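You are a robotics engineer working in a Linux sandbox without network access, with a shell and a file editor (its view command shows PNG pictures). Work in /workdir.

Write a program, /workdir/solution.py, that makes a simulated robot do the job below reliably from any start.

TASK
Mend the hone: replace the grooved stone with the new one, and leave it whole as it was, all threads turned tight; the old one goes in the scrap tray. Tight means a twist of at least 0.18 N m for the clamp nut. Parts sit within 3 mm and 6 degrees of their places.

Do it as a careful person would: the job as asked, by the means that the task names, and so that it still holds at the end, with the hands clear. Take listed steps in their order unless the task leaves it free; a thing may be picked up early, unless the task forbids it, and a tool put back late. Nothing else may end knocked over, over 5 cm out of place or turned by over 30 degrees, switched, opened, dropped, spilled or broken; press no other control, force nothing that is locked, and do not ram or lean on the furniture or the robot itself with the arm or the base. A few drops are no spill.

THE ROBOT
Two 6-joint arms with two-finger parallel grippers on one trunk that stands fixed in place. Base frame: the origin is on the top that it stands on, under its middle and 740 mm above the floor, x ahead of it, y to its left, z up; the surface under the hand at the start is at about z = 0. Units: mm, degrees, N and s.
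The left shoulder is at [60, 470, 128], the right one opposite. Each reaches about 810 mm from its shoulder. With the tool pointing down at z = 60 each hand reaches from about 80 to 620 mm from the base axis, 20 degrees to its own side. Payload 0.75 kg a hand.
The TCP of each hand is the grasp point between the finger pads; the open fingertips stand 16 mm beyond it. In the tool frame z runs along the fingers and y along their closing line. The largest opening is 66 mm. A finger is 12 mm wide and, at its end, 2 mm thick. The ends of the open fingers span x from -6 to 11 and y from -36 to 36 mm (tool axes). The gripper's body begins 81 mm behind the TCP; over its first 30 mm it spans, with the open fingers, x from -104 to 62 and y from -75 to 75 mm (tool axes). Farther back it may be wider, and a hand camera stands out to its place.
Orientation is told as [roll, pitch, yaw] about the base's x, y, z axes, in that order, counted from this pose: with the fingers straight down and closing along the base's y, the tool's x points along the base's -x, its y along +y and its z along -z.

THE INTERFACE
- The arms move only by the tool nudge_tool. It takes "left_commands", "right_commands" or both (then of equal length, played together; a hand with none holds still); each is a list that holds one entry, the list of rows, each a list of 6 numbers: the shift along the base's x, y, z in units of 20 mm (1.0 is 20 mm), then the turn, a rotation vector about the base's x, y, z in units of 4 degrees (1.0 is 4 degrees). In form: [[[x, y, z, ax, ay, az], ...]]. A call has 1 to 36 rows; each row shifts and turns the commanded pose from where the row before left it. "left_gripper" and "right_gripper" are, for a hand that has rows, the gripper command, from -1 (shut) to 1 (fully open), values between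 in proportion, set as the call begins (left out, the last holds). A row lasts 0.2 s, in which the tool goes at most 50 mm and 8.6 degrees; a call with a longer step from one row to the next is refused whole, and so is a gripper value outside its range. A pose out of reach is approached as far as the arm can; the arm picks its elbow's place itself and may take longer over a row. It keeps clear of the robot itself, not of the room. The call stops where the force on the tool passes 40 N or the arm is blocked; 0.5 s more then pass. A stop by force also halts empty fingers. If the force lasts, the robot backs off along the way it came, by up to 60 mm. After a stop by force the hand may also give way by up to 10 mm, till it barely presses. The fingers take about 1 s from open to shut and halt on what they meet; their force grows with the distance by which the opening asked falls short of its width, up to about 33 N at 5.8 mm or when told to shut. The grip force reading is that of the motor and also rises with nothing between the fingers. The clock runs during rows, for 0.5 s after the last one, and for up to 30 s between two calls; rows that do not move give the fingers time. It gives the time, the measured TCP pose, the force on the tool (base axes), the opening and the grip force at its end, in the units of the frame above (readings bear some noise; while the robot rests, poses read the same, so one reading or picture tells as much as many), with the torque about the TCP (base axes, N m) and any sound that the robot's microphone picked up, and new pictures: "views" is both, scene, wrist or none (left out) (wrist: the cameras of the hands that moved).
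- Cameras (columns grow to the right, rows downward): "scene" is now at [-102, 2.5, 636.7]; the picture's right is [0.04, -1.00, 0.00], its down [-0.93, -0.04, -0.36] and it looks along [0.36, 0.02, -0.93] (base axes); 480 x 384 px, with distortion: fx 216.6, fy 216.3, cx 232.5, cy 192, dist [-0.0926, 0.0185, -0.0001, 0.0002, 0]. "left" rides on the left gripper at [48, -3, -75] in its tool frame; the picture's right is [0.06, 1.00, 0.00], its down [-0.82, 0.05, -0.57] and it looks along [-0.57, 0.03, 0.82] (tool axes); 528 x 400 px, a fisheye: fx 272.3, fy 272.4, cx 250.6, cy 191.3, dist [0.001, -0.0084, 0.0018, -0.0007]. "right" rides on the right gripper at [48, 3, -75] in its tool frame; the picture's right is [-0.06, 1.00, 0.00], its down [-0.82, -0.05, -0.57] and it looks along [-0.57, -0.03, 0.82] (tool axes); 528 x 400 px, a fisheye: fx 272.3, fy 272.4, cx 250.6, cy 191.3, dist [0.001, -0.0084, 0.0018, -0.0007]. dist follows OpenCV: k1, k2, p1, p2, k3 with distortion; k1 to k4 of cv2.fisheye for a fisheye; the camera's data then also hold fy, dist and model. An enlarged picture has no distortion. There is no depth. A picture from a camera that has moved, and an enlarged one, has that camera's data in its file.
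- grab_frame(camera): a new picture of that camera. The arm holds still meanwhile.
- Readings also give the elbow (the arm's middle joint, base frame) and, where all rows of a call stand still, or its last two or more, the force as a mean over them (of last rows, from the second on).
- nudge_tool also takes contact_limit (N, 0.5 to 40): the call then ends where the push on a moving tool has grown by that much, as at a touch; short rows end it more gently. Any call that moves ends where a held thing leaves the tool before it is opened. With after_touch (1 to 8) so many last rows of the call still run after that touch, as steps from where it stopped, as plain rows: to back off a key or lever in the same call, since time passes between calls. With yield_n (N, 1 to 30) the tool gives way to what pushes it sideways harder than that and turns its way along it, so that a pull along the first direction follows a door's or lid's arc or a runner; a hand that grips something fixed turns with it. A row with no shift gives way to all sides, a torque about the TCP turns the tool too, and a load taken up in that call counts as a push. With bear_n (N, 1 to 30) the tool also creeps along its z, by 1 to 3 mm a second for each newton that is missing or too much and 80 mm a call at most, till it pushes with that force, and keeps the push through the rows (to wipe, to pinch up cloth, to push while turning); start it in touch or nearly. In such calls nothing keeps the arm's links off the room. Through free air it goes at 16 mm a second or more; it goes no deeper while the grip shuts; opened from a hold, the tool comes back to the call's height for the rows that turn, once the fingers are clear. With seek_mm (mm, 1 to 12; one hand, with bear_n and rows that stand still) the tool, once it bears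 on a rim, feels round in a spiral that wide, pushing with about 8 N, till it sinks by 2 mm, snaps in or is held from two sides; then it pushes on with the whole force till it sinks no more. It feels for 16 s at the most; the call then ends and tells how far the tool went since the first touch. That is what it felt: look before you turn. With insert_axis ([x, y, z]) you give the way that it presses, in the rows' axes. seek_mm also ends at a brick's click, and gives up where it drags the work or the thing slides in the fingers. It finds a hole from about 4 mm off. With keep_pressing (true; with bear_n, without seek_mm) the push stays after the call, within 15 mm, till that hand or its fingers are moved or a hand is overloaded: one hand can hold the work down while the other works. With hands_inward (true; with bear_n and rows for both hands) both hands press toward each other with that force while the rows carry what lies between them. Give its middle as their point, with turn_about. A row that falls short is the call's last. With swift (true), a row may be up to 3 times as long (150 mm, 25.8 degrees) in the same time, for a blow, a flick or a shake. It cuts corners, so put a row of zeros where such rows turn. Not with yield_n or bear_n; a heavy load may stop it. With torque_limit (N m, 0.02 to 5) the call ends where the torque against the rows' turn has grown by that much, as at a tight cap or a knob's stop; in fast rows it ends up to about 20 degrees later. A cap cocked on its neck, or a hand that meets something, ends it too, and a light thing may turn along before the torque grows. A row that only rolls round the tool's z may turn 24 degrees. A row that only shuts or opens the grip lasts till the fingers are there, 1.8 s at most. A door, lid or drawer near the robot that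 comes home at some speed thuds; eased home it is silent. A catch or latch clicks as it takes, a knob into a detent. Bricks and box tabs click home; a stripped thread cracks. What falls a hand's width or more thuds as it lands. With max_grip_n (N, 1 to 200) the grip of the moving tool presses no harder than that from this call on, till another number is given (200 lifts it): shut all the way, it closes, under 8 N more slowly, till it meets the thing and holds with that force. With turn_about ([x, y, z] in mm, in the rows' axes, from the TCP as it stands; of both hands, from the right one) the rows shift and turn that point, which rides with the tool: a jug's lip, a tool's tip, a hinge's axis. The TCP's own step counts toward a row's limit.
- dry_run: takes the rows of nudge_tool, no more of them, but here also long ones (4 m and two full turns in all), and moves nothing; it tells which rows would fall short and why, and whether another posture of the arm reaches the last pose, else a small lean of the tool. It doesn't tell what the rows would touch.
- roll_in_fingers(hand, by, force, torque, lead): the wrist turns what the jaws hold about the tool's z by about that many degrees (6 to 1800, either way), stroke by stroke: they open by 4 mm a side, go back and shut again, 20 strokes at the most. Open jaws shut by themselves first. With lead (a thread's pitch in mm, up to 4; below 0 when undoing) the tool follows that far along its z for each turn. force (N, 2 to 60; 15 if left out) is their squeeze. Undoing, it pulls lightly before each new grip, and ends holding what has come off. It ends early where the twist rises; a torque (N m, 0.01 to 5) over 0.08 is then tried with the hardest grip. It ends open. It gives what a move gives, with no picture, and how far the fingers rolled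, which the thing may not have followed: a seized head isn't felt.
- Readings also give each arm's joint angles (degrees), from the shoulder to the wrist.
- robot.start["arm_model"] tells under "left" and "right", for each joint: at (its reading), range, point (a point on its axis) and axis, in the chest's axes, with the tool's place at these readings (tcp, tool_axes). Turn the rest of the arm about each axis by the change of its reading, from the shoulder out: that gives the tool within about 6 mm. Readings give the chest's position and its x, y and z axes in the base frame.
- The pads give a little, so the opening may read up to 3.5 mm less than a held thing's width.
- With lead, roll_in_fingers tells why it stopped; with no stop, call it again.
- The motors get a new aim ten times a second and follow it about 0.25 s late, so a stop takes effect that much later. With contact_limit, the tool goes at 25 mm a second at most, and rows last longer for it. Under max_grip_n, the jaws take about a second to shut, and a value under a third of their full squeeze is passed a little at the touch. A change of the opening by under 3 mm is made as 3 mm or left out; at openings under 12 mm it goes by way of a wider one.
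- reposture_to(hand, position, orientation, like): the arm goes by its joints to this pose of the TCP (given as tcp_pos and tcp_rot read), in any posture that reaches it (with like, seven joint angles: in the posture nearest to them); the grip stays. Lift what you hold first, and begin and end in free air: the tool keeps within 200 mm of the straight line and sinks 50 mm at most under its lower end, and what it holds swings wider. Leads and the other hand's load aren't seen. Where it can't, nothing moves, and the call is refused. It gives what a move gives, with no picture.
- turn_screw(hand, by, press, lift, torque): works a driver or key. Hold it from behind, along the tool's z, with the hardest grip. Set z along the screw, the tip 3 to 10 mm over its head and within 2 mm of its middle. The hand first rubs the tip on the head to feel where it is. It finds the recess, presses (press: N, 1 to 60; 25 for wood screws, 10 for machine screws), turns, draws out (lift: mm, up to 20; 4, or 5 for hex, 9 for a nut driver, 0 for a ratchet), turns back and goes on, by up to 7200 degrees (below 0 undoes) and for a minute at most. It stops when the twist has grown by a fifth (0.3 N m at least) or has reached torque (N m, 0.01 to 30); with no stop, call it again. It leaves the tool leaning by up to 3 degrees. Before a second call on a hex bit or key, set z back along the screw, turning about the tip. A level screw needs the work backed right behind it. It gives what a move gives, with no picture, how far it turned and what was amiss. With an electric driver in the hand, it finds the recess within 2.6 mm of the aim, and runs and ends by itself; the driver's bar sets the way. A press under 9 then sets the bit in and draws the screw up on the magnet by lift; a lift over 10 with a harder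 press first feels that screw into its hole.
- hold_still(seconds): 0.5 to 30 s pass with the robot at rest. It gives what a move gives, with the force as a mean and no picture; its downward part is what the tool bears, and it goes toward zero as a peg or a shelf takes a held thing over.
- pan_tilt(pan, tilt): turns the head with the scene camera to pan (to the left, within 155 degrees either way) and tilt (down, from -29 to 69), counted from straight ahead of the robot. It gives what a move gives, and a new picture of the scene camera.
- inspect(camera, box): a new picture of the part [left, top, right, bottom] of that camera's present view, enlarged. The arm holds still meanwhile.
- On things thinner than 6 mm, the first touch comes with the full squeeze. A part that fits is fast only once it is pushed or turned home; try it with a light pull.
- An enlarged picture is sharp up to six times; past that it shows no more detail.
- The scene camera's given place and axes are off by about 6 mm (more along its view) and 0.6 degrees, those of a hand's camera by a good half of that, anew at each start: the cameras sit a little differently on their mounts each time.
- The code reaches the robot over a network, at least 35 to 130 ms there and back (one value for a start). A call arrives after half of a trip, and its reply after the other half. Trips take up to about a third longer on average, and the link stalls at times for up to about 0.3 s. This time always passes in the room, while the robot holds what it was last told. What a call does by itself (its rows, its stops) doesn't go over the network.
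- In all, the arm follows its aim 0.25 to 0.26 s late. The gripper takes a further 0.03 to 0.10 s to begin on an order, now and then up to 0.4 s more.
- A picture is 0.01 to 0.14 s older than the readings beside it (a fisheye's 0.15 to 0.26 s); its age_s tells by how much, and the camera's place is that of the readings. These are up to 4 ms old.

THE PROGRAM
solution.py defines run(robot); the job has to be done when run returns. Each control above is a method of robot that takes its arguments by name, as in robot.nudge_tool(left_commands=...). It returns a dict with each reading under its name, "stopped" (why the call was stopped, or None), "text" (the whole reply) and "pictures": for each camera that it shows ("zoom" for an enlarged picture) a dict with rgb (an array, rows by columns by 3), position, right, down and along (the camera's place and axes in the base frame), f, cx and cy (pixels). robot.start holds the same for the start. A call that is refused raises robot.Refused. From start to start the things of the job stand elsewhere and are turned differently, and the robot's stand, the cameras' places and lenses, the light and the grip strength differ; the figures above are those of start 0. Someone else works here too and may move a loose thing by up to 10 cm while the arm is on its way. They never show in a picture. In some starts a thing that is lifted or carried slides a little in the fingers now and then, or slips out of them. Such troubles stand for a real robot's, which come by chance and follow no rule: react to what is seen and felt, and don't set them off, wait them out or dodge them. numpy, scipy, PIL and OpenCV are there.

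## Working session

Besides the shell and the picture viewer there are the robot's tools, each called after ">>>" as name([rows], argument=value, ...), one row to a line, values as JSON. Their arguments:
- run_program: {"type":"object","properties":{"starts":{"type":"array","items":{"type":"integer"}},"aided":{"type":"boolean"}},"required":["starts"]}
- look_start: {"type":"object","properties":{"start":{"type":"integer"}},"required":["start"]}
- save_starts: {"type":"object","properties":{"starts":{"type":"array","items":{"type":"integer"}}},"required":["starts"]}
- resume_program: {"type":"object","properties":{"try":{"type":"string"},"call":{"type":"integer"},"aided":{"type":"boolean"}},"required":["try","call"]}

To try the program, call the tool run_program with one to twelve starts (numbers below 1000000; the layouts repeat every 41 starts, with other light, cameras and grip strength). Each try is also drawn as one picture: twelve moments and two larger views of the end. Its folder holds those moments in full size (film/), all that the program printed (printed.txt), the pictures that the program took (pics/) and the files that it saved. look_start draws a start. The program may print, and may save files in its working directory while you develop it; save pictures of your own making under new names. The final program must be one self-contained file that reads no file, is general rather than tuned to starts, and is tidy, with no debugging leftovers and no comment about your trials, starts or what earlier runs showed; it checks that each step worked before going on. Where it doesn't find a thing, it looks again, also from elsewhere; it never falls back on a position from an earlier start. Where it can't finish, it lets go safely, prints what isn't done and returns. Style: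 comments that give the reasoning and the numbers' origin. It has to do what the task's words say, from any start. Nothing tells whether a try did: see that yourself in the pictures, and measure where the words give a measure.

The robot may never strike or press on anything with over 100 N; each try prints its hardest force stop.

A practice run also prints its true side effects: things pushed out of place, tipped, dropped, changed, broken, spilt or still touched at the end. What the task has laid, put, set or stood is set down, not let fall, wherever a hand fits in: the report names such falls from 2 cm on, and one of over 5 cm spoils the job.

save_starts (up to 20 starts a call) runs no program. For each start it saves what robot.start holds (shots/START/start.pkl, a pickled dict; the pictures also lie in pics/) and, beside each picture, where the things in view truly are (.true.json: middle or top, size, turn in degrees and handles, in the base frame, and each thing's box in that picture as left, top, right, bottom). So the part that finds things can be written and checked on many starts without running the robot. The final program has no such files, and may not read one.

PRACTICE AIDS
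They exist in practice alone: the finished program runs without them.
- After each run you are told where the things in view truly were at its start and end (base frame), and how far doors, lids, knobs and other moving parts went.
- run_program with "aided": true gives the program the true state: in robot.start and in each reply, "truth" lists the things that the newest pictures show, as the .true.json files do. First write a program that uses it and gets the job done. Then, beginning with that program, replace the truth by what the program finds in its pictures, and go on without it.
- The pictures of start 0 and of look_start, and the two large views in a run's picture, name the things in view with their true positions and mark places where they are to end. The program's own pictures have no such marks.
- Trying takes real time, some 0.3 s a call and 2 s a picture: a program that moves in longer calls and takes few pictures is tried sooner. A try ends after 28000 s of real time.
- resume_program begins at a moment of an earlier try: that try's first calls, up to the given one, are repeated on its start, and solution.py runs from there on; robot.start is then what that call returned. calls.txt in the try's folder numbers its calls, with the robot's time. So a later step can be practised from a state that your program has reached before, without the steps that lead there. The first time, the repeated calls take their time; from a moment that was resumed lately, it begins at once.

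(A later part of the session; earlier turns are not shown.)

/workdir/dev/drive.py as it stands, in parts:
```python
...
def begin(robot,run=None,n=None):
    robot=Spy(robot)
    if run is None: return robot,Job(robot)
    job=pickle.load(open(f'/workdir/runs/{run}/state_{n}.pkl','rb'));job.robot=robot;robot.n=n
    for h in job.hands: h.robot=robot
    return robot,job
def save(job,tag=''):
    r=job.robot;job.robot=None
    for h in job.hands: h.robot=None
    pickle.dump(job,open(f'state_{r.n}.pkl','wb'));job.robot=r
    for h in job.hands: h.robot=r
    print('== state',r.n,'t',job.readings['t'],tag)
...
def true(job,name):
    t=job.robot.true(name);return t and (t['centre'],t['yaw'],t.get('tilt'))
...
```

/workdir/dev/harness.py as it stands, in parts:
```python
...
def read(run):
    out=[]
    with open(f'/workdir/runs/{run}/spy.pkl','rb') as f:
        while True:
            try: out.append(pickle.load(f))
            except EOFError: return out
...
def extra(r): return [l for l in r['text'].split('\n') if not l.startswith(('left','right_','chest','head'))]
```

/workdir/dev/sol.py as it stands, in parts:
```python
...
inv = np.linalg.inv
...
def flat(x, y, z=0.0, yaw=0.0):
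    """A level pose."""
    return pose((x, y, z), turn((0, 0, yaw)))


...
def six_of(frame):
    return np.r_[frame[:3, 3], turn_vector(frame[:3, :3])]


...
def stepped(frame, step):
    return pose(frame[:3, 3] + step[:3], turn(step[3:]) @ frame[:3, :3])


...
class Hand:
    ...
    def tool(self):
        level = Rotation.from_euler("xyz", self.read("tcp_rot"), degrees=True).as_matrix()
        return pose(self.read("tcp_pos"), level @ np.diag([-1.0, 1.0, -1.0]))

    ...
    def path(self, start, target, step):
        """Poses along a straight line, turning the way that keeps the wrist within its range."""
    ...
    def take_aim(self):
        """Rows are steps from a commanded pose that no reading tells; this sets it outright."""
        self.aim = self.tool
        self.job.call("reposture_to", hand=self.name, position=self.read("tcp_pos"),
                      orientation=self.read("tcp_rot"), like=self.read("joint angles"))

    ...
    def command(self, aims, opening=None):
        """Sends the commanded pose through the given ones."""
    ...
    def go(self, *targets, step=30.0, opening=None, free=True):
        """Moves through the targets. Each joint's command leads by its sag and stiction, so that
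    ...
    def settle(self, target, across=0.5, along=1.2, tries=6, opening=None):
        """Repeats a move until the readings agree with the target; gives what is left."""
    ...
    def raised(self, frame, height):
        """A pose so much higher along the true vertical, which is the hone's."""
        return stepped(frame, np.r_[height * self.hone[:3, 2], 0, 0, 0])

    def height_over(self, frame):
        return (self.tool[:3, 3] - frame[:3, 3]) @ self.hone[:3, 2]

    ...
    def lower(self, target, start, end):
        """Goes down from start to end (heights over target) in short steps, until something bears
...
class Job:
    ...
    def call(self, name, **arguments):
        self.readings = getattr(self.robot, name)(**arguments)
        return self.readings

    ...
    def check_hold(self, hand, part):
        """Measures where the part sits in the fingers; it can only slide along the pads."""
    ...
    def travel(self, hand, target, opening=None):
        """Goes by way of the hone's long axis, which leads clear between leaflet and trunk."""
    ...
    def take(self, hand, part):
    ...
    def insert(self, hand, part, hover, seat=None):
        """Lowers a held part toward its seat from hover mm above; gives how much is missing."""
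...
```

```bash
cd /workdir; cat src/50_job.py
```

```text
# ---------------------------------------------------------------- the job

class Part:
    """A loose part. at is where it was last seen, in the terms of the hand that moves it."""

    def __init__(self, title, kind, colour, box, grasp, seat):
        self.title, self.kind, self.colour, self.box, self.seat = title, kind, colour, box, seat
        self.grasp = pose(grasp, DOWN)          # the tool's pose in the part's frame
        self.width = 2 * (NUT_RADIUS if kind == "nut" else box[1][1])
        self.lying = pose((0, 0, box[1][2]))    # its frame over that of the table under it
        self.at = None
        self.in_hand = None                     # its pose in the tool's frame while it is held
        self.mounted = True                     # whether it sits in the hone


CARRY_HEIGHT = 102.0                            # of the tool; a held stone clears the stud by 15 mm
PITCH = 1.25
NUT_TRAVEL = 8.0                                # from its seat to the end of the thread
TIGHT, AIMED_TORQUE = 0.18, 0.27


class Job:
    def __init__(self, robot):
        self.robot, self.readings = robot, robot.start
        self.hands = [Hand(self, "left"), Hand(self, "right")]
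        self.floor = Floor()
        # The fingertips, 16 mm beyond the tool's point, stay 3 mm over what nut and clamp lie on.
        self.nut = Part("nut", "nut", "grey", NUT, (0, 0, 12), NUT_SEAT)
        self.clamp = Part("clamp", "clamp", "red", CLAMP, (-3, 0, 12), CLAMP_SEAT)
        self.old = Part("grooved stone", "stone", "orange", STONE, (-3, 0, 11), STONE_SEAT)
        self.new = Part("new stone", "stone", "orange", STONE, (-3, 0, 11), STONE_SEAT)
        self.new.mounted = False

    def call(self, name, **arguments):
        self.readings = getattr(self.robot, name)(**arguments)
        return self.readings

    # ------------------------------------------------------------ looking

    def scene(self):
        view = View(self.robot.grab_frame(camera="scene")["pictures"]["scene"])
        self.floor.update(view)
        return view

    def survey(self):
        for hand in self.hands:
            hand.go(pose(np.r_[hand.tool[:2, 3], 320], hand.tool[:3, :3]))
            hand.go(self.rest_pose(hand, 320))
            hand.take_aim()
        view = self.scene()
        found = {name: search(view, name, flat(150, 0), 480, 4.0) for name in ("hone", "tray", "stone")}
        self.hone, self.tray, stone = (found[name][0] for name in ("hone", "tray", "stone"))
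        self.low = (self.floor.within(self.hone, PLATE, 30) | self.floor.within(self.tray, TRAY, 25)
                    | self.floor.within(stone, STONE, 25))
        self.near, self.far = sorted(self.hands, key=lambda hand: norm(hand.shoulder - self.tray[:2, 3]))
        self.new.at = stone @ self.new.lying

    def in_reach(self, hand, frame):
        """A table frame from the scene camera, in a hand's terms."""
        return hand.ground(frame[:2, 3] + hand.hone[:2, 3] - self.hone[:2, 3], yaw_of(frame))

    def fit_hone(self, hand, view, clamped=False, coarse=False):
        outline = hone_outline(view, clamped)
        guess = slide(view, outline, hand.hone, 6) if coarse else hand.hone
        frame, share = fit(view, outline, guess, [20, 20, 20, 6, 6, 6], (14, 8, 4, 3), hand.hone)
        if share > 0.6:
            hand.hone = frame
        return share > 0.6

    def meet_hone(self, hand, x, heights):
        hand.hone = self.hone
        self.travel(hand, self.at_hone(hand, x, 150))
        hand.calibrate()
        view = hand.look()
        hand.hone, score = search(view, "hone", hand.hone, 60)
        self.fit_hone(hand, view, True, True)
        for z in heights:
            hand.go(self.at_hone(hand, x, z))
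            self.fit_hone(hand, hand.look(), True)

    def fit_part(self, view, part, guess, spread):
        outline = part_outline(view, part)
        frame, share = fit(view, outline, guess, spread, (14, 8, 4, 3))
        if share < 0.75:
            other = fit(view, outline, slide(view, outline, guess, 7), spread, (14, 8, 4, 3), guess)
            frame, share = max((frame, share), other, key=lambda result: result[1])
        return frame if share > 0.55 else None

    def turn_to_hand(self, hand, part, frame):
        """Of the frames that describe the same lie of a part, the one that is handiest to grip."""
        yaws = {"nut": range(0, 360, 15), "stone": (0, 180)}.get(part.kind, (0,))
        usual = hand.twist(self.at_hone(hand, 0, 0))

        def cost(choice):
            tool = choice @ part.grasp
            return abs(hand.twist(tool) - usual) + 120 * (not self.headroom(hand, tool))
        return min((frame @ flat(0, 0, 0, yaw) for yaw in yaws), key=cost)

    def locate(self, hand, part):
        """Looks at a loose part from above, where it was last seen and around there."""
        for attempt in range(3):
            if attempt:
                self.rest(hand)
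                ground, score = search(self.scene(), part.kind, flat(*part.at[:2, 3]), 150 * attempt)
                if score < 0.3:
                    continue
                part.at = self.in_reach(hand, ground)
            ground = self.turn_to_hand(hand, part, hand.ground(part.at[:2, 3], yaw_of(part.at)))
            self.travel(hand, ground @ pose((0, 0, 110), DOWN), opening=OPEN)
            view = hand.look()
            ground, score = search(view, part.kind, ground, 110, 2.5)
            if score < 0.3:
                continue
            frame = self.fit_part(view, part, ground @ part.lying, self.lying_spread(part))
            if frame is not None:
                if part.kind == "clamp":
                    ends = carry(frame, [[(DOWEL_HOLE, 0, 5), (-DOWEL_HOLE, 0, 5)]])
                    holed, plain = sample(view.image[..., 0], view.project(ends))[0]
                    frame = frame @ flat(0, 0, 0, 180 * (holed > plain))
                part.at = self.turn_to_hand(hand, part, frame)
                return
        raise Trouble(f"the {part.title} is not to be found")

    @staticmethod
    def lying_spread(part):
        """The nut's outline says little about its tilt, and nothing about its turn."""
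        return [20, 20, 5, 0.05, 0.05, 0.01] if part.kind == "nut" else [20, 20, 8, 1, 1, 8]

    def check_hold(self, hand, part):
        """Measures where the part sits in the fingers; it can only slide along the pads."""
        if not self.holds(hand, part):
            raise Trouble(f"the {part.title} has left the fingers")
        view = hand.look(None if part.kind == "stone" else NEAR_BOX)
        pitch = 0.05 if part.kind == "nut" else 5
        frame = self.fit_part(view, part, hand.tool @ part.in_hand, [8, 1, 4, 0.05, pitch, 0.5])
        if frame is None:
            raise Trouble(f"the {part.title} sits askew in the fingers")
        part.in_hand = inv(hand.tool) @ frame
        view.held = [(frame, part.box)]
        return view

    # ------------------------------------------------------------ moving about

    def rest_pose(self, hand, height):
        return flat(hand.shoulder[0] + 190, hand.shoulder[1] - 40 * hand.side, height, 180) @ pose(axes=DOWN)

    def rest(self, hand):
        self.travel(hand, self.rest_pose(hand, 260))

    def at_hone(self, hand, x, z, yaw=0):
        """A tool pose over the hone with the camera on the shoulder's side."""
        toward_stone = (hand.shoulder - hand.hone[:2, 3]) @ hand.hone[:2, 0] < 0
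        return hand.hone @ flat(x, 0, z, yaw + 180 * toward_stone) @ pose(axes=DOWN)

    def travel(self, hand, target, opening=None):
        """Goes by way of the hone's long axis, which leads clear between leaflet and trunk."""
        ups, lanes = [], []
        for end in (hand.tool, target):
            ups.append(hand.raised(end, max(hand.hone[2, 3] + CARRY_HEIGHT - end[2, 3], 0)))
            along = np.clip(carry(inv(hand.hone), end[:3, 3])[0], -290, 200)
            lanes.append(pose((*(hand.hone[:2, 3] + along * hand.hone[:2, 0]), ups[-1][2, 3]), end[:3, :3]))
        if norm(target[:2, 3] - hand.tool[:2, 3]) < 130:
            lanes = []
        hand.go(ups[0], *lanes, ups[1], target, opening=opening)

    def headroom(self, hand, tool):
        """Whether the bracket on the gripper, which stands out 104 mm opposite the camera, is clear
        of tall things. The leaflet leans back, by 50 mm or more at the bracket's height."""
        tip = carry(tool, (-80, 0, 0)) + self.hone[:3, 3] - hand.hone[:3, 3]
        return abs(hand.twist(tool)) < 166 and self.floor.at(self.floor.bare | self.low, tip)

    def free_spot(self, hand):
        """A bare piece of table near the hone, well within the arm's reach and off the trunk."""
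        self.scene()
        places = self.floor.points[..., :2]
        reach = norm(places - hand.shoulder, axis=2)
        allowed = (reach > 220) & (reach < 500) & (norm(places, axis=2) > 150) & (places[..., 0] > 60)
        score = np.minimum(self.floor.room(self.floor.bare), 70) - 0.06 * norm(places - self.hone[:2, 3], axis=2)
        place = places[allowed][score[allowed].argmax()]
        self.floor.bare &= norm(places - place, axis=2) > 25
        return self.in_reach(hand, flat(*place, 0, yaw_of(self.hone)))

    # ------------------------------------------------------------ taking and putting

    @staticmethod
    def holds(hand, part):
        return abs(hand.opening - part.width + 1) < 3     # the pads give by about a millimetre

    def close_on(self, hand, part):
        hand.grip(0)
        if not self.holds(hand, part):
            raise Trouble(f"the fingers closed to {hand.opening:.0f} mm, not on the {part.title}")

    def take(self, hand, part):
        if part.in_hand is not None:
            return
        if part.mounted:
            self.travel(hand, self.at_hone(hand, (part.seat @ part.grasp)[0, 3], CARRY_HEIGHT), opening=OPEN)
            self.fit_hone(hand, hand.look())
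            part.at = hand.hone @ part.seat
            hand.settle(above(part.at @ part.grasp, 25), across=1.0, along=3, opening=part.width + 16)
        else:
            self.locate(hand, part)
            self.travel(hand, above(part.at @ part.grasp, 45))
            for height in (25,):
                hand.settle(above(part.at @ part.grasp, height), across=1.5, along=3)
                frame = self.fit_part(hand.look(), part, part.at, self.lying_spread(part))
                if frame is None:
                    raise Trouble(f"the {part.title} is no longer where it was")
                part.at = frame
        miss = hand.settle(part.at @ part.grasp, across=0.6, opening=part.width + 16)
        if norm(miss[:3]) > 3.5:
            raise Trouble(f"the fingers do not get down beside the {part.title}")
        self.close_on(hand, part)
        part.in_hand, part.mounted = self.centred(inv(hand.tool) @ part.at), False
        hand.go(hand.raised(hand.tool, CARRY_HEIGHT - hand.height_over(hand.hone)), step=6)
        self.check_hold(hand, part)

    @staticmethod
    def centred(in_hand):
        """The closing pads centre and align a part; its offset and pitch along them stay."""
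        pitch = turn_vector(in_hand[:3, :3] @ DOWN)[1]
        return pose(in_hand[:3, 3] * [1, 0, 1], turn((0, pitch, 0)) @ DOWN)

    def let_go(self, hand, part):
        part.at, part.in_hand = hand.tool @ part.in_hand, None
        hand.grip(part.width + 14)
        hand.go(hand.raised(hand.tool, 35), step=10)

    def put(self, hand, part, ground, clearance):
        """Sets a part down by feel; the table's height is known to about 8 mm."""
        self.travel(hand, hand.raised(ground @ part.lying @ inv(part.in_hand), clearance + 25))
        self.check_hold(hand, part)
        target = ground @ part.lying @ inv(part.in_hand)
        hand.settle(hand.raised(target, clearance), across=2.0, along=2.0)
        if abs(hand.lower(target, clearance, -18)) > 11:
            raise Trouble(f"the {part.title} finds no flat place to lie")
        self.let_go(hand, part)

    def set_aside(self, part):
        self.take(self.near, part)
        self.put(self.near, part, self.free_spot(self.near), 12)

    def scrap(self):
        hand, part = self.near, self.old
        self.take(hand, part)
        tray, score = search(self.scene(), "tray", self.tray, 130)
        if score < 0.6:
            self.rest(hand)
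            tray, score = search(self.scene(), "tray", self.tray, 300)
        self.tray = tray
        floor = self.turn_to_hand(hand, part, self.in_reach(hand, tray)) @ pose((0, 0, 4))
        self.put(hand, part, floor, 28)
        self.rest(hand)

    def insert(self, hand, part, hover, seat=None):
        """Lowers a held part toward its seat from hover mm above; gives how much is missing."""
        seat = part.seat if seat is None else seat
        self.travel(hand, hand.raised(hand.hone @ seat @ inv(part.in_hand), hover + 8))
        for _ in range(3):
            before = hand.hone @ seat @ inv(part.in_hand)
            hand.settle(hand.raised(before, hover), across=0.4)
            view = self.check_hold(hand, part)
            if part.kind == "nut":
                self.fit_hone(hand, view)
            target = hand.hone @ seat @ inv(part.in_hand)
            if norm(gap(target, before)) < 1.0:
                break
        hand.settle(hand.raised(target, hover), across=0.4)
        return hand.lower(target, hover, -8)

    def mount(self, hand, part, hover, flip):
        self.take(hand, part)
        missing = self.insert(hand, part, hover, part.seat @ flat(0, 0, 0, 180 * flip))
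        print("missing", missing)
        if missing > 2.5:
            raise Trouble(f"the {part.title} stops {missing:.0f} mm short of its seat")
        self.let_go(hand, part)
        part.mounted = True

    # ------------------------------------------------------------ the nut

    def stroke_range(self, hand):
        ends = []
        for way in (-15, 15):
            yaw = 0
            while abs(yaw) < 165 and self.headroom(hand, self.at_hone(hand, 0, 70, yaw + way)):
                yaw += way
            ends.append(yaw)
        return ends

    def grip_nut(self, hand, rise, yaw):
        hand.settle(self.at_hone(hand, 0, (NUT_SEAT @ self.nut.grasp)[2, 3] + rise, yaw))
        self.close_on(hand, self.nut)

    def unscrew(self):
        hand, nut = self.near, self.nut
        first, last = self.stroke_range(hand)
        hand.settle(self.at_hone(hand, 0, 95), opening=38)
        hand.roll(first)
        for turned in np.arange(0, 12 * 360, last - first):
            self.grip_nut(hand, min(PITCH * turned / 360, NUT_TRAVEL), first)
            hand.roll(last - first)
            if hand.tug():
                nut.in_hand, nut.mounted = inv(nut.grasp), False
                hand.go(hand.raised(hand.tool, 20), step=5)
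                hand.roll(-last)
                return
            hand.grip(38)
            hand.roll(first - last)
        raise Trouble("the nut does not come off")
```

```bash
cd /workdir; cat dev/drive.py dev/harness.py dev/v.py dev/truth.py; cat runs/023_start1/solution.py; ls runs runs/023_start1 runs/024*
```

```text
import sys,pickle,time; sys.path.insert(0,'/workdir/dev')
from sol import *
from harness import *
import sol
_fit=sol.fit
def fit_logged(view,outline,guess,spread,*a,**k):
    r=_fit(view,outline,guess,spread,*a,**k);print('    fit %.2f'%r[1],six_of(inv(guess)@r[0]).round(1));return r
sol.fit=fit_logged
_search=sol.search
def search_logged(view,name,ground,*a,**k):
    r=_search(view,name,ground,*a,**k);print('    search',name,'%.2f'%r[1],r[0][:2,3].round(),round(yaw_of(r[0])));return r
sol.search=search_logged
def begin(robot,run=None,n=None):
    robot=Spy(robot)
    if run is None: return robot,Job(robot)
    job=pickle.load(open(f'/workdir/runs/{run}/state_{n}.pkl','rb'));job.robot=robot;robot.n=n
    for h in job.hands: h.robot=robot
    return robot,job
def save(job,tag=''):
    r=job.robot;job.robot=None
    for h in job.hands: h.robot=None
    pickle.dump(job,open(f'state_{r.n}.pkl','wb'));job.robot=r
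    for h in job.hands: h.robot=r
    print('== state',r.n,'t',job.readings['t'],tag)
def show(job,h,tag=''):
    T=inv(h.hone)@h.tool@pose(axes=DOWN)
    print(tag,job.robot.n,T[:3,3].round(1),'tilt %.1f yaw %.0f'%(tilt_of(T),yaw_of(T)),'F',h.read('ft_force'),h.read('torque')[2],'w',h.opening)
def true(job,name):
    t=job.robot.true(name);return t and (t['centre'],t['yaw'],t.get('tilt'))
def lag(h):
    return np.linalg.solve(h.kinematics(np.array(h.read('joint angles'))[MOVING_JOINTS])[1],gap(h.aim,h.tool))
def joints(h): return np.array(h.read('joint angles'))[MOVING_JOINTS]
import pickle,os,sys,numpy as np
np.set_printoptions(precision=2,suppress=True,linewidth=170)
class Spy:
    """Records every reply (pictures too) and keeps the truth out of the program's sight."""
    def __init__(s,robot):
        s._r=robot;s.start=robot.start;s.Refused=robot.Refused;s.n=0;s.f=open('spy.pkl','wb');s.truth=robot.start.get('truth');s.notes=[]
        pickle.dump(('start',{},robot.start),s.f)
    def __getattr__(s,name):
        def f(**k):
            r=getattr(s._r,name)(**k);s.n+=1
            if r.get('truth'): s.truth=r['truth']
            pickle.dump((name,k,r),s.f);s.f.flush()
            if r.get('stopped'): print(f'  [{s.n}] stopped:',r['stopped'])
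            return r
        return f
    def note(s,*a): pickle.dump(('note',{},a),s.f)
    def true(s,name,fresh=True):
        if fresh: s.grab_frame(camera='scene')
        return next((t for t in s.truth if t['name']==name),None)
def read(run):
    out=[]
    with open(f'/workdir/runs/{run}/spy.pkl','rb') as f:
        while True:
            try: out.append(pickle.load(f))
            except EOFError: return out
class MiniJob:
    def __init__(s,robot): s.robot=robot;s.readings=robot.start
    def call(s,name,**k):
        r=getattr(s.robot,name)(**k);s.readings=r;return r
def save_state(robot,h): robot.note('state',robot.n,h.name,h.mount,h.hone,h.lag)
def load_state(run,h,n):
    for k,_,a in read(run):
        if k=='note' and a[0]=='state' and a[2]==h.name and a[1]<=n: h.mount,h.hone,h.lag=a[3:6]
def extra(r): return [l for l in r['text'].split('\n') if not l.startswith(('left','right_','chest','head'))]
import pickle,sys,numpy as np,cv2
def load(run): return pickle.load(open(f'/workdir/runs/{run}/log.pkl','rb'))
def mont(ims,out='/workdir/pics/m.png',cols=3,scale=1.0,labels=None):
    ims=[cv2.resize(np.ascontiguousarray(i),None,fx=scale,fy=scale,interpolation=cv2.INTER_AREA if scale<1 else cv2.INTER_CUBIC) for i in ims]
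    w=max(i.shape[1] for i in ims);h=max(i.shape[0] for i in ims)
    rows=(len(ims)+cols-1)//cols
    W=np.zeros((h*rows,w*cols,3),np.uint8)
    for k,i in enumerate(ims):
        if i.ndim==2: i=np.dstack([i]*3)
        y,x=h*(k//cols),w*(k%cols)
        W[y:y+i.shape[0],x:x+i.shape[1]]=i
        cv2.putText(W,str(labels[k] if labels else k),(x+3,y+14),0,.5,(255,255,0),1)
    cv2.imwrite(out,W[...,::-1])
def pics(run):
    import harness
    out=[];last=None
    for i,(n,k,r) in enumerate([x for x in harness.read(run) if x[0]!='note']):
        if 'left_tcp_pos' in r: last=r
        for c,p in r.get('pictures',{}).items(): out.append((i,k.get('camera',c),p,last,r.get('truth')))
    return out
import json,glob,pickle
def truth(s):
    tr={}
    for f in glob.glob(f'/workdir/shots/{s}/pics/000_*.true.json'):
        tr.update({t['name']:t for t in json.load(open(f))['things']})
    return tr
def start(s): return pickle.load(open(f'/workdir/shots/{s}/start.pkl','rb'))
import sys; sys.path.insert(0,'/workdir/dev')
from drive import *; from drive import _fit
def run(robot):
    robot,job=begin(robot)
    job.survey(); A,B=job.near,job.far
    job.meet_hone(B,-81,(120,90,66));job.rest(B);job.new.at=job.in_reach(B,job.new.at)
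    job.meet_hone(A,0,(120,90));save(job,'met')
    job.unscrew();save(job,'off')
    job.set_aside(job.nut);job.set_aside(job.clamp);job.scrap();save(job,'scrapped')
    job.mount(B,job.new,31,True);print(true(job,'new stone'));job.rest(B);save(job,'stone in')
    job.travel(A,job.at_hone(A,-11,75));job.fit_hone(A,A.look())
    job.mount(A,job.clamp,28,False);print(true(job,'stone clamp'));save(job,'clamp on')
    job.take(A,job.nut);print(six_of(job.nut.in_hand@job.nut.grasp))
    print(job.insert(A,job.nut,16));show(job,A);print(true(job,'clamp nut'));save(job,'nut on')
runs:
002_start1
005_start10
006_start10
007_start1
008_start13
008_start2
008_start27
008_start3
008_start4
008_start5
008_start7
008_start9
009_start1
009_start3
010_start1
011_start1
012_start1
012_start3
013_start1
014_start1
015_start1
015_start29
016_start1
016_start13
016_start4
017_start1
017_start4
018_start1
018_start4
019_start1
020_start1
021_start1
022_start1
023_start1
024_start1

runs/023_start1:
calls.txt
film
film.png
pics
printed.txt
solution.py
spy.pkl
state_101.pkl
state_171.pkl
state_24.pkl

runs/024_start1:
c-140.pkl
c-148.pkl
c-25.pkl
c-50.pkl
calls.txt
film
film.png
pics
printed.txt
solution.py
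spy.pkl
```

```bash
cd /workdir; cat runs/023_start1/printed.txt | tail -70; tail -45 runs/023_start1/calls.txt | cut -c1-220; cat runs/024_start1/solution.py
```

```text
    search hone 0.86 [146. -16.] -90
    search tray 0.94 [  58. -188.] -72
    search stone 0.98 [202. 292.] -12
    fit 0.90 [-6.7  5.   1.   0.3  0.1  0.4]
    search hone 0.87 [146. -16.] -90
    fit 0.98 [ 1.8  0.5  0.8  0.8 -1.4  1.8]
    fit 0.97 [-0.3 -1.  -0.2 -0.1 -0.1  0. ]
    fit 0.95 [-0.5 -0.4  0.1  0.2 -0.2 -0.1]
    fit 0.98 [ 0.1 -0.5 -0.2 -0.1  0.  -0. ]
    fit 0.90 [ 2.1  0.1 -3.8 -0.1  0.3 -0.1]
    search hone 0.91 [146.   5.] -90
    fit 0.93 [ 2.3 -0.2  1.6  1.   1.8 -1.1]
    fit 0.93 [ 0.9 -1.3  0.1 -0.1  0.1  0.1]
    fit 0.94 [ 1.4 -0.6 -0.2 -0.1  0.   0.1]
== state 24 t 41.2 met
== state 101 t 176.7 off
    fit 0.97 [-0.5 -0.  -0.8 -0.   0.   0. ]
    fit 0.91 [-0.4  0.3 -0.9 -0.1  0.3 -0.1]
    fit 1.00 [ 1.  -0.1  1.4  0.  -0.1 -0.5]
    fit 1.00 [-0.1 -0.   0.   0.  -0.1 -0. ]
    fit 0.92 [-0.5 -1.7 -1.3 -0.  -0.2 -0. ]
    fit 0.97 [ 0.9 -0.   0.4 -0.   0.1  0.1]
    search tray 0.94 [  60. -186.] -72
    fit 0.97 [ 0.  -0.1 -0.2  0.   0.2 -0.1]
== state 171 t 288.9 scrapped
    search stone 0.99 [207. 292.] 168
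    fit 1.00 [ 4.7  1.1  0.3 -0.   0.   1.6]
    fit 1.00 [ 1.  -0.1  0.1 -0.1 -0.1 -0.1]
    fit 1.00 [ 0.   0.1  0.  -0.   0.1  0.1]
    fit 0.96 [ 0.   0.   0.3 -0.  -0.1 -0. ]
missing 8.923883010342633
Traceback (most recent call last):
  File "solution.py", line 10, in run
    job.mount(B,job.new,31,True);print(true(job,'new stone'));job.rest(B);save(job,'stone in')
    ~~~~~~~~~^^^^^^^^^^^^^^^^^^^
  File "/workdir/dev/sol.py", line 919, in mount
    raise Trouble(f"the {part.title} stops {missing:.0f} mm short of its seat")
sol.Trouble: the new stone stops 9 mm short of its seat
153 256.1 s nudge_tool
154 256.2 s grab_frame
155 258.2 s nudge_tool
156 259.6 s nudge_tool
157 261.2 s nudge_tool
158 262.8 s nudge_tool
159 264.4 s nudge_tool
160 266.0 s nudge_tool
161 267.8 s nudge_tool
162 269.4 s nudge_tool
163 271.1 s nudge_tool
164 272.7 s nudge_tool
165 274.3 s nudge_tool
166 275.9 s nudge_tool
167 277.5 s nudge_tool
168 278.9 s nudge_tool
169 279.9 s nudge_tool
170 281.9 s nudge_tool
171 288.9 s nudge_tool
172 293.7 s nudge_tool
173 293.8 s grab_frame
174 296.1 s nudge_tool
175 297.9 s nudge_tool
176 298.0 s grab_frame
177 300.1 s nudge_tool
178 301.6 s nudge_tool
179 303.0 s nudge_tool
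180 304.2 s nudge_tool
181 308.0 s nudge_tool
182 308.1 s grab_frame
183 312.9 s nudge_tool
184 314.3 s nudge_tool
185 314.4 s grab_frame
186 315.8 s nudge_tool
187 317.4 s nudge_tool
188 318.8 s nudge_tool
189 320.4 s nudge_tool
190 321.8 s nudge_tool
191 323.4 s nudge_tool
192 325.1 s nudge_tool
193 326.6 s nudge_tool
194 328.2 s nudge_tool
195 329.9 s nudge_tool
196 331.7 s nudge_tool
197 333.1 s nudge_tool
import sys; sys.path.insert(0,'/workdir/dev')
from drive import *; from drive import _fit
def run(robot):
    robot,job=begin(robot,'023_start1',171); A,B=job.near,job.far
    job.call('hold_still',seconds=.5)
    job.travel(A,job.at_hone(A,-60,100),opening=OPEN);job.fit_hone(A,A.look())
    for x,y,z,yaw in((-140,0,50,0),(-50,0,55,0),(-148,0,50,80),(-25,0,62,80)):
        A.go(A.hone@flat(x,y,90,yaw)@pose(axes=DOWN));A.settle(A.hone@flat(x,y,z+10,yaw)@pose(axes=DOWN),across=1);v=A.look([130,20,370,260]);pickle.dump((A.hone,v.camera),open(f'c{x}.pkl','wb'));A.go(above(A.tool,30))
```

View /workdir/runs/023_start1/film.png

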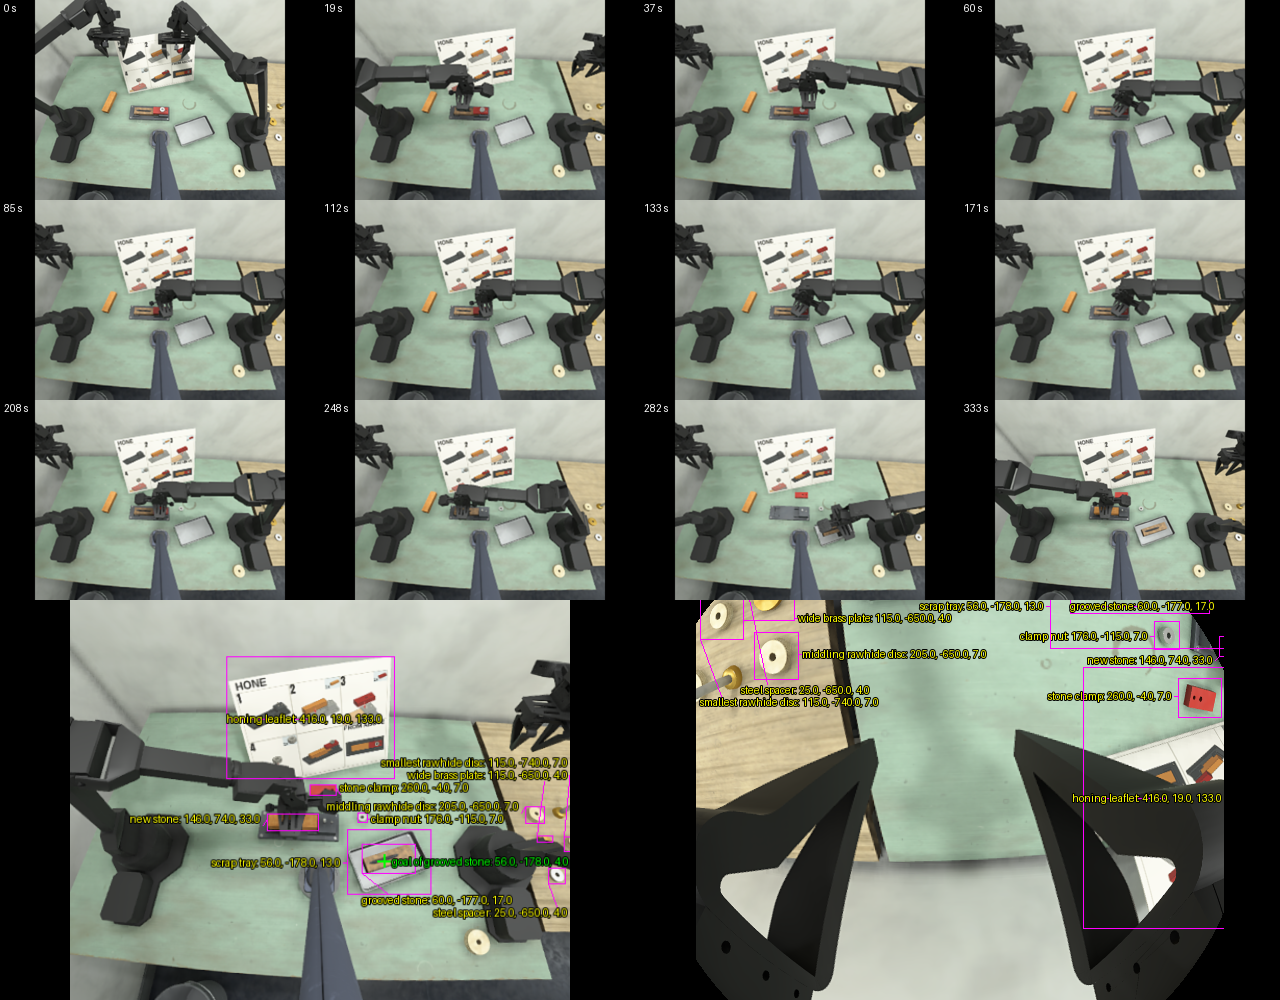

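```bash
cd /workdir; cat > /tmp/a.py <<'E'
import sys; sys.path.insert(0,'/workdir/dev')
from harness import *
R=[x for x in read('023_start1') if x[0]!='note']
for i in range(183,198):
    n,k,r=R[i]
    if n=='nudge_tool':
        rows=np.array(k['left_commands'][0])*[20,20,20,4,4,4]
        print(i,r['left_tcp_pos'],r['left_tcp_rot'],r['left_ft_force'],r['left_torque'],rows.sum(0))
print(R[197][2]['text'])
E
python3 /tmp/a.py
```

```text
183 [141.0, 68.9, 70.0] [0.9, -0.4, -87.8] [-1.0, 2.6, -3.8] [-0.03, -0.01, -0.02] [ -63.06 -227.33  -22.82    1.59   -1.8   -77.52]
184 [141.9, 66.9, 64.2] [1.0, -0.7, -88.6] [-1.1, 1.7, -2.3] [0.03, -0.03, 0.0] [ 1.09 -1.98 -5.37 -0.48 -0.09 -0.36]
186 [142.2, 66.7, 62.4] [0.9, -1.1, -88.3] [-0.5, 0.8, -3.0] [-0.02, -0.01, -0.02] [ 0.18 -0.16 -2.63 -0.24  0.01  0.2 ]
187 [142.6, 67.7, 59.0] [1.0, -0.9, -88.3] [0.4, 2.3, -3.4] [-0.08, -0.01, 0.02] [ 0.05 -0.1  -2.5   0.    0.   -0.  ]
188 [142.8, 66.6, 57.6] [1.0, -1.0, -88.2] [-0.8, 2.3, -3.2] [-0.06, -0.06, 0.02] [ 0.05 -0.1  -2.52 -0.    0.   -0.  ]
189 [142.2, 67.8, 53.5] [0.9, -1.0, -88.2] [-1.3, 0.9, -3.4] [0.01, -0.03, 0.0] [ 0.05 -0.1  -2.51 -0.    0.   -0.  ]
190 [142.6, 66.6, 53.3] [1.0, -1.1, -88.2] [0.5, 1.2, -2.0] [0.11, 0.04, 0.02] [ 0.05 -0.09 -2.51  0.   -0.    0.  ]
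191 [142.9, 68.0, 48.9] [1.1, -0.8, -88.2] [-0.7, 1.4, -3.3] [-0.08, 0.01, 0.0] [ 0.06 -0.1  -2.5   0.   -0.   -0.  ]
192 [142.8, 66.7, 47.2] [1.0, -1.1, -88.1] [-0.1, 0.1, -3.2] [0.02, 0.0, -0.03] [ 0.06 -0.1  -2.53 -0.   -0.    0.  ]
193 [143.1, 66.4, 45.8] [1.0, -1.3, -88.2] [-0.4, 2.3, -2.7] [0.01, 0.0, -0.01] [ 0.05 -0.11 -2.51 -0.    0.   -0.  ]
194 [143.4, 66.7, 43.6] [1.0, -1.3, -88.2] [-1.0, 2.4, -2.3] [-0.02, 0.0, -0.04] [ 0.06 -0.09 -2.5   0.   -0.   -0.  ]
195 [143.3, 66.5, 42.6] [1.0, -1.3, -88.1] [-1.1, 5.3, 0.6] [0.05, 0.02, 0.02] [ 0.05 -0.1  -2.51 -0.    0.   -0.  ]
196 [143.1, 66.5, 42.1] [0.9, -1.3, -88.0] [-2.6, 7.6, 4.4] [-0.04, -0.07, 0.01] [ 0.06 -0.1  -2.52  0.   -0.   -0.  ]
197 [143.0, 66.5, 42.3] [0.9, -1.2, -88.0] [0.1, 2.9, -2.7] [-0.06, -0.03, 0.0] [ 0.47  0.27  5.28 -0.25  0.06  0.16]
t: 333.1
left_tcp_pos: [143.0, 66.5, 42.3]
left_tcp_rot: [0.9, -1.2, -88.0]
left_ft_force: [0.1, 2.9, -2.7]
left_mean force: [-0.57, 2.85, -3.09]
left_torque: [-0.06, -0.03, 0.0]
left_gripper_width: 35.6
left_gripper_force: 32.8
left_joint angles: [78.7, 18.0, 0.0, 102.7, -0.8, 58.0, -8.9]
left_elbow: [89.0, 324.1, 395.1]
right_tcp_pos: [251.3, -430.3, 261.9]
right_tcp_rot: [0.1, -0.2, -0.1]
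right_ft_force: [0.0, -0.3, 0.2]
right_mean force: [-0.05, -0.35, -0.23]
right_torque: [0.02, -0.01, -0.02]
right_gripper_width: 49.7
right_gripper_force: 0.0
right_joint angles: [11.7, -30.7, 0.0, 112.0, 0.1, 98.5, 11.8]
right_elbow: [-40.0, -491.0, 416.1]
left joints allow a turn about the tool's z of: [160.0, -180.0]
chest position: [0.2, 0.1, 128.0]
chest axes: [[1.0, 0.0, 0.0], [0.0, 1.0, 0.0], [0.0, 0.0, 1.0]]
head pan, tilt: [2.9, 63.2]
```

```bash
cd /workdir; cat > solution.py <<'E'
import sys; sys.path.insert(0,'/workdir/dev')
from drive import *; from drive import _fit
def run(robot):
    robot,job=begin(robot,'023_start1',171); A,B=job.near,job.far
    part=job.new;job.take(B,part)
    seat=part.seat@flat(0,0,0,180)
    job.travel(B,B.raised(B.hone@seat@inv(part.in_hand),39))
    B.settle(B.raised(B.hone@seat@inv(part.in_hand),31),across=.4);job.check_hold(B,part)
    save(job,'hover')
    for mode in ('seek','wiggle'):
      for off in ((0,0,0),(2,0,0),(-2,0,0),(0,2,0),(0,-2,0),(2,2,0),(0,0,2),(-3,-3,0)):
        target=B.hone@seat@flat(off[0],off[1],0,off[2])@inv(part.in_hand)
        true_t=B.hone@seat@inv(part.in_hand)
        B.settle(B.raised(target,14),across=.4)
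        t0=job.readings['t']
        if mode=='seek':
            r=job.call('nudge_tool',left_commands=[[[0]*6]*3],bear_n=12,seek_mm=4,insert_axis=(-B.hone[:3,2]).tolist())
            print(extra(r));B.take_aim()
        else:
            h=B.lower(target,14,-8);print('lowered',round(h,1))
            if h>2:
                B.go(B.raised(target,h-5),free=False)
                base=B.aim
                aims=[stepped(base,np.r_[B.hone[:3,:3]@[r*np.cos(a),r*np.sin(a),0],0,0,0]) for r,a in zip(np.linspace(1,5,24),np.arange(24)*np.pi/4)]
                B.command(aims+[base]);print('wiggled',round(B.height_over(target),1),B.read('ft_force'))
                h=B.height_over(target)
                h=B.lower(stepped(B.tool,np.r_[-h*B.hone[:3,2],0,0,0]),h,-8)
        print(mode,off,'left %.1f'%B.height_over(target),six_of(inv(B.hone@seat)@B.tool@part.in_hand).round(1),B.read('ft_force'),'dt %.0f'%(job.readings['t']-t0),true(job,'new stone'))
        B.go(B.raised(B.tool,25-B.height_over(target)),step=4,free=False)
        job.check_hold(B,part)
E
```

```text
(no output)
```

>>> resume_program(try="023_start1", call=171, aided=true)

```text
start 1: the program ran to its end; ended at 688 s after 227 calls; force stops 0; side effects: hn new is still touched; picture: runs/025_start1/film.png
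truly, at the start (base frame, mm): new stone middle [201.0, 296.0, 13.0], turned -12.0 degrees; stone clamp middle [145.0, -1.0, 45.0], turned -90.0 degrees; clamp nut middle [145.0, -9.0, 59.0], turned -90.0 degrees; grooved stone middle [145.0, 75.0, 25.0], turned -90.0 degrees; tray top [56.0, -178.0, 4.0], turned -70.0 degrees; honing leaflet middle [416.0, 19.0, 133.0], turned -74.0 degrees; scrap tray middle [56.0, -178.0, 13.0], turned -70.0 degrees
truly, at the end (base frame, mm): new stone middle [147.0, 75.0, 47.0], turned -88.0 degrees; stone clamp middle [260.0, -4.0, 7.0], turned -89.0 degrees; clamp nut middle [176.0, -115.0, 7.0], turned 163.0 degrees; grooved stone middle [60.0, -177.0, 17.0], turned -71.0 degrees; tray top [56.0, -178.0, 4.0], turned -70.0 degrees; scrap tray middle [56.0, -178.0, 13.0], turned -70.0 degrees; honing leaflet middle [416.0, 19.0, 133.0], turned -74.0 degrees; middling rawhide disc middle [205.0, -650.0, 7.0], turned -90.0 degrees; wide brass plate middle [115.0, -650.0, 4.0], turned -90.0 degrees; steel spacer middle [25.0, -650.0, 4.0], turned -90.0 degrees; smallest rawhide disc middle [115.0, -740.0, 7.0], turned -90.0 degrees
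): it sank and bears again, or is held from two sides; the commanded pose is now the measured one
['t: 456.0', 'the left tool went since the first touch: [2.4, 2.1, -3.2]', 'stopped in row 3 (left hand): it sank and bears again, or is held from two sides; the commanded pose is now the measured one']
seek (0, 0, 2) left 10.7 [ 2.2 -2.2 10.6 -0.1  1.6  3.7] [-0.9, -0.6, 4.8] dt 16 ([147.0, 76.0, 34.0], -87.0, 8)
    fit 1.00 [-0.2  0.1 -0.1 -0.  10.6 -1. ]
  [260] stopped: stopped in row 3 (left hand): it sank and bears again, or is held from two sides; the commanded pose is now the measured one
['t: 478.3', 'the left tool went since the first touch: [-6.5, 5.7, -12.2]', 'stopped in row 3 (left hand): it sank and bears again, or is held from two sides; the commanded pose is now the measured one']
seek (-3, -3, 0) left 5.4 [ 0.8  2.3  5.8 -0.2 -4.6 -2.9] [0.2, -0.1, 7.2] dt 17 ([143.0, 76.0, 31.0], -92.0, 5)
    fit 0.99 [ 0.9  0.1  0.4 -0.  10.   1.1]
lowered -0.6
wiggle (0, 0, 0) left -0.6 [ 0.4  0.1 -0.6 -0.  -0.  -0.1] [0.9, 0.5, -2.0] dt 14 ([145.0, 74.0, 25.0], -90.0, 0)
    fit 1.00 [ 0.1 -0.  -0.  -0.   0.1 -0. ]
lowered 0.3
wiggle (2, 0, 0) left 0.3 [ 0.1  0.   0.3  0.1  0.1 -0. ] [-0.6, 0.4, -2.2] dt 14 ([145.0, 74.0, 26.0], -90.0, 0)
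    fit 1.00 [-0.   0.   0.1 -0.  -0.3 -0.1]
lowered 12.7
wiggled 13.2 [0.3, 0.0, 1.9]
wiggle (-2, 0, 0) left 13.2 [-6.6  1.3 13.   0.1  1.1 -0. ] [-0.9, -0.6, -2.7] dt 18 ([144.0, 69.0, 38.0], -90.0, 12)
    fit 0.97 [ 1.4  0.  -0.1 -0.  10.9 -0.1]
lowered 11.3
wiggled 10.3 [-0.2, 8.3, -0.9]
wiggle (0, 2, 0) left 6.6 [ 1.7  1.2  6.6 -0.2  0.1  0.1] [1.5, -2.4, -2.9] dt 19 ([144.0, 75.0, 33.0], -90.0, 7)
    fit 0.97 [ 0.1  0.1 -0.  -0.   6.7 -0.4]
lowered 11.0
wiggled 10.4 [-2.4, 8.1, -1.9]
wiggle (0, -2, 0) left 7.5 [ 1.3 -0.2  7.5 -0.1  0.  -0.3] [-1.0, 1.1, -4.8] dt 19 ([146.0, 76.0, 34.0], -90.0, 8)
    fit 0.96 [ 0.8  0.  -0.1 -0.   7.6  0.2]
lowered -1.6
wiggle (2, 2, 0) left -1.6 [ 1.7  0.5 -1.6 -0.1  0.1 -0.1] [-0.2, 0.7, -4.0] dt 14 ([145.0, 75.0, 25.0], -90.0, 1)
    fit 0.99 [-0.2 -0.  -0.1 -0.  -0.3  0. ]
lowered 10.3
wiggled 9.9 [0.6, 4.5, 5.4]
wiggle (0, 0, 2) left 10.0 [ 0.8 -1.9  9.9 -0.8  0.2  2.9] [-0.1, 6.0, -2.3] dt 18 ([147.0, 76.0, 37.0], -87.0, 11)
    fit 1.00 [ 1.5 -0.  -0.2 -0.  12.7 -0.9]
lowered 11.1
wiggled 10.4 [-4.3, 9.3, 5.6]
wiggle (-3, -3, 0) left 10.2 [-0.7 -1.4 10.4  0.6 -0.8 -0.5] [-0.1, -2.6, 1.9] dt 18 ([147.0, 73.0, 38.0], -88.0, 11)
    fit 1.00 [ 0.9  0.1 -0.2 -0.  11.4  0.9]
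```

```bash
cd /workdir; grep -v "stopped: " runs/025_start1/printed.txt | cut -c1-250 | head -50
```

```text
    search stone 0.99 [207. 292.] 168
    fit 1.00 [ 4.6  1.2  0.3 -0.   0.   1.6]
    fit 1.00 [ 0.7 -0.1  0.1 -0.  -0.2 -0. ]
    fit 1.00 [ 0.5  0.1  0.2 -0.   0.1  0. ]
    fit 1.00 [ 0.3  0.   0.3 -0.  -0.1 -0. ]
== state 188 t 318.4 hover
['t: 323.7', 'the left tool went since the first touch: [-0.2, 0.0, -8.5]', 'stopped in row 3 (left hand): it sank and bears again, or is held from two sides; the commanded pose is now the measured one']
seek (0, 0, 0) left 0.5 [ 0.2 -0.3  0.5 -0.   0.6  0. ] [0.4, 0.4, 7.0] dt 4 ([146.0, 74.0, 25.0], -90.0, 0)
    fit 1.00 [-0.3  0.  -0.1 -0.  -0.7  0. ]
['t: 353.9', 'the left tool went since the first touch: [-1.1, 1.1, -0.9]']
seek (2, 0, 0) left 0.4 [ 1.2  0.9  0.3 -0.5  1.6 -0.2] [-0.1, 0.2, 7.5] dt 19 ([144.0, 75.0, 25.0], -90.0, 1)
    fit 1.00 [ 0.  -0.   0.6  0.  -1.7  0.1]
['t: 370.1', 'the left tool went since the first touch: [-0.5, 1.2, -9.7]', 'stopped in row 3 (left hand): it sank and bears again, or is held from two sides; the commanded pose is now the measured one']
seek (-2, 0, 0) left 0.2 [ 0.5 -0.2  0.2  0.1  1.1  0. ] [0.5, -0.3, 5.6] dt 5 ([146.0, 75.0, 25.0], -90.0, 0)
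    fit 0.94 [ 0.4 -0.   0.3  0.  -1.2 -0. ]
['t: 384.5', 'the left tool went since the first touch: [1.2, 0.2, -10.6]', 'stopped in row 3 (left hand): it sank and bears again, or is held from two sides; the commanded pose is now the measured one']
seek (0, 2, 0) left 0.8 [ 0.4  0.8  0.7  0.3  1.5 -0.1] [-0.5, 0.5, 6.9] dt 4 ([144.0, 74.0, 25.0], -90.0, 0)
    fit 1.00 [-0.2  0.   0.   0.  -1.5  0.1]
['t: 400.6', 'the left tool went since the first touch: [-1.3, 0.2, -10.6]', 'stopped in row 3 (left hand): it sank and bears again, or is held from two sides; the commanded pose is now the measured one']
seek (0, -2, 0) left 0.7 [ 0.3 -0.2  0.6  0.2  1.7  0. ] [-0.4, -0.3, 6.3] dt 5 ([146.0, 74.0, 25.0], -90.0, 0)
    fit 0.96 [ 0.1 -0.   0.2  0.  -1.8 -0. ]
['t: 431.6', 'the left tool went since the first touch: [-0.3, 1.4, -1.2]']
seek (2, 2, 0) left 0.9 [ 1.6  0.9  0.8 -0.8  2.9 -0.1] [-0.2, 1.0, 7.2] dt 20 ([144.0, 76.0, 25.0], -90.0, 1)
    fit 1.00 [ 0.9 -0.   1.  -0.  -2.7  0.1]
['t: 456.0', 'the left tool went since the first touch: [2.4, 2.1, -3.2]', 'stopped in row 3 (left hand): it sank and bears again, or is held from two sides; the commanded pose is now the measured one']
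seek (0, 0, 2) left 10.7 [ 2.2 -2.2 10.6 -0.1  1.6  3.7] [-0.9, -0.6, 4.8] dt 16 ([147.0, 76.0, 34.0], -87.0, 8)
    fit 1.00 [-0.2  0.1 -0.1 -0.  10.6 -1. ]
['t: 478.3', 'the left tool went since the first touch: [-6.5, 5.7, -12.2]', 'stopped in row 3 (left hand): it sank and bears again, or is held from two sides; the commanded pose is now the measured one']
seek (-3, -3, 0) left 5.4 [ 0.8  2.3  5.8 -0.2 -4.6 -2.9] [0.2, -0.1, 7.2] dt 17 ([143.0, 76.0, 31.0], -92.0, 5)
    fit 0.99 [ 0.9  0.1  0.4 -0.  10.   1.1]
lowered -0.6
wiggle (0, 0, 0) left -0.6 [ 0.4  0.1 -0.6 -0.  -0.  -0.1] [0.9, 0.5, -2.0] dt 14 ([145.0, 74.0, 25.0], -90.0, 0)
    fit 1.00 [ 0.1 -0.  -0.  -0.   0.1 -0. ]
lowered 0.3
wiggle (2, 0, 0) left 0.3 [ 0.1  0.   0.3  0.1  0.1 -0. ] [-0.6, 0.4, -2.2] dt 14 ([145.0, 74.0, 26.0], -90.0, 0)
    fit 1.00 [-0.   0.   0.1 -0.  -0.3 -0.1]
lowered 12.7
wiggled 13.2 [0.3, 0.0, 1.9]
wiggle (-2, 0, 0) left 13.2 [-6.6  1.3 13.   0.1  1.1 -0. ] [-0.9, -0.6, -2.7] dt 18 ([144.0, 69.0, 38.0], -90.0, 12)
    fit 0.97 [ 1.4  0.  -0.1 -0.  10.9 -0.1]
lowered 11.3
wiggled 10.3 [-0.2, 8.3, -0.9]
wiggle (0, 2, 0) left 6.6 [ 1.7  1.2  6.6 -0.2  0.1  0.1] [1.5, -2.4, -2.9] dt 19 ([144.0, 75.0, 33.0], -90.0, 7)
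    fit 0.97 [ 0.1  0.1 -0.  -0.   6.7 -0.4]
lowered 11.0
wiggled 10.4 [-2.4, 8.1, -1.9]
wiggle (0, -2, 0) left 7.5 [ 1.3 -0.2  7.5 -0.1  0.  -0.3] [-1.0, 1.1, -4.8] dt 19 ([146.0, 76.0, 34.0], -90.0, 8)
    fit 0.96 [ 0.8  0.  -0.1 -0.   7.6  0.2]
lowered -1.6
wiggle (2, 2, 0) left -1.6 [ 1.7  0.5 -1.6 -0.1  0.1 -0.1] [-0.2, 0.7, -4.0] dt 14 ([145.0, 75.0, 25.0], -90.0, 1)
```

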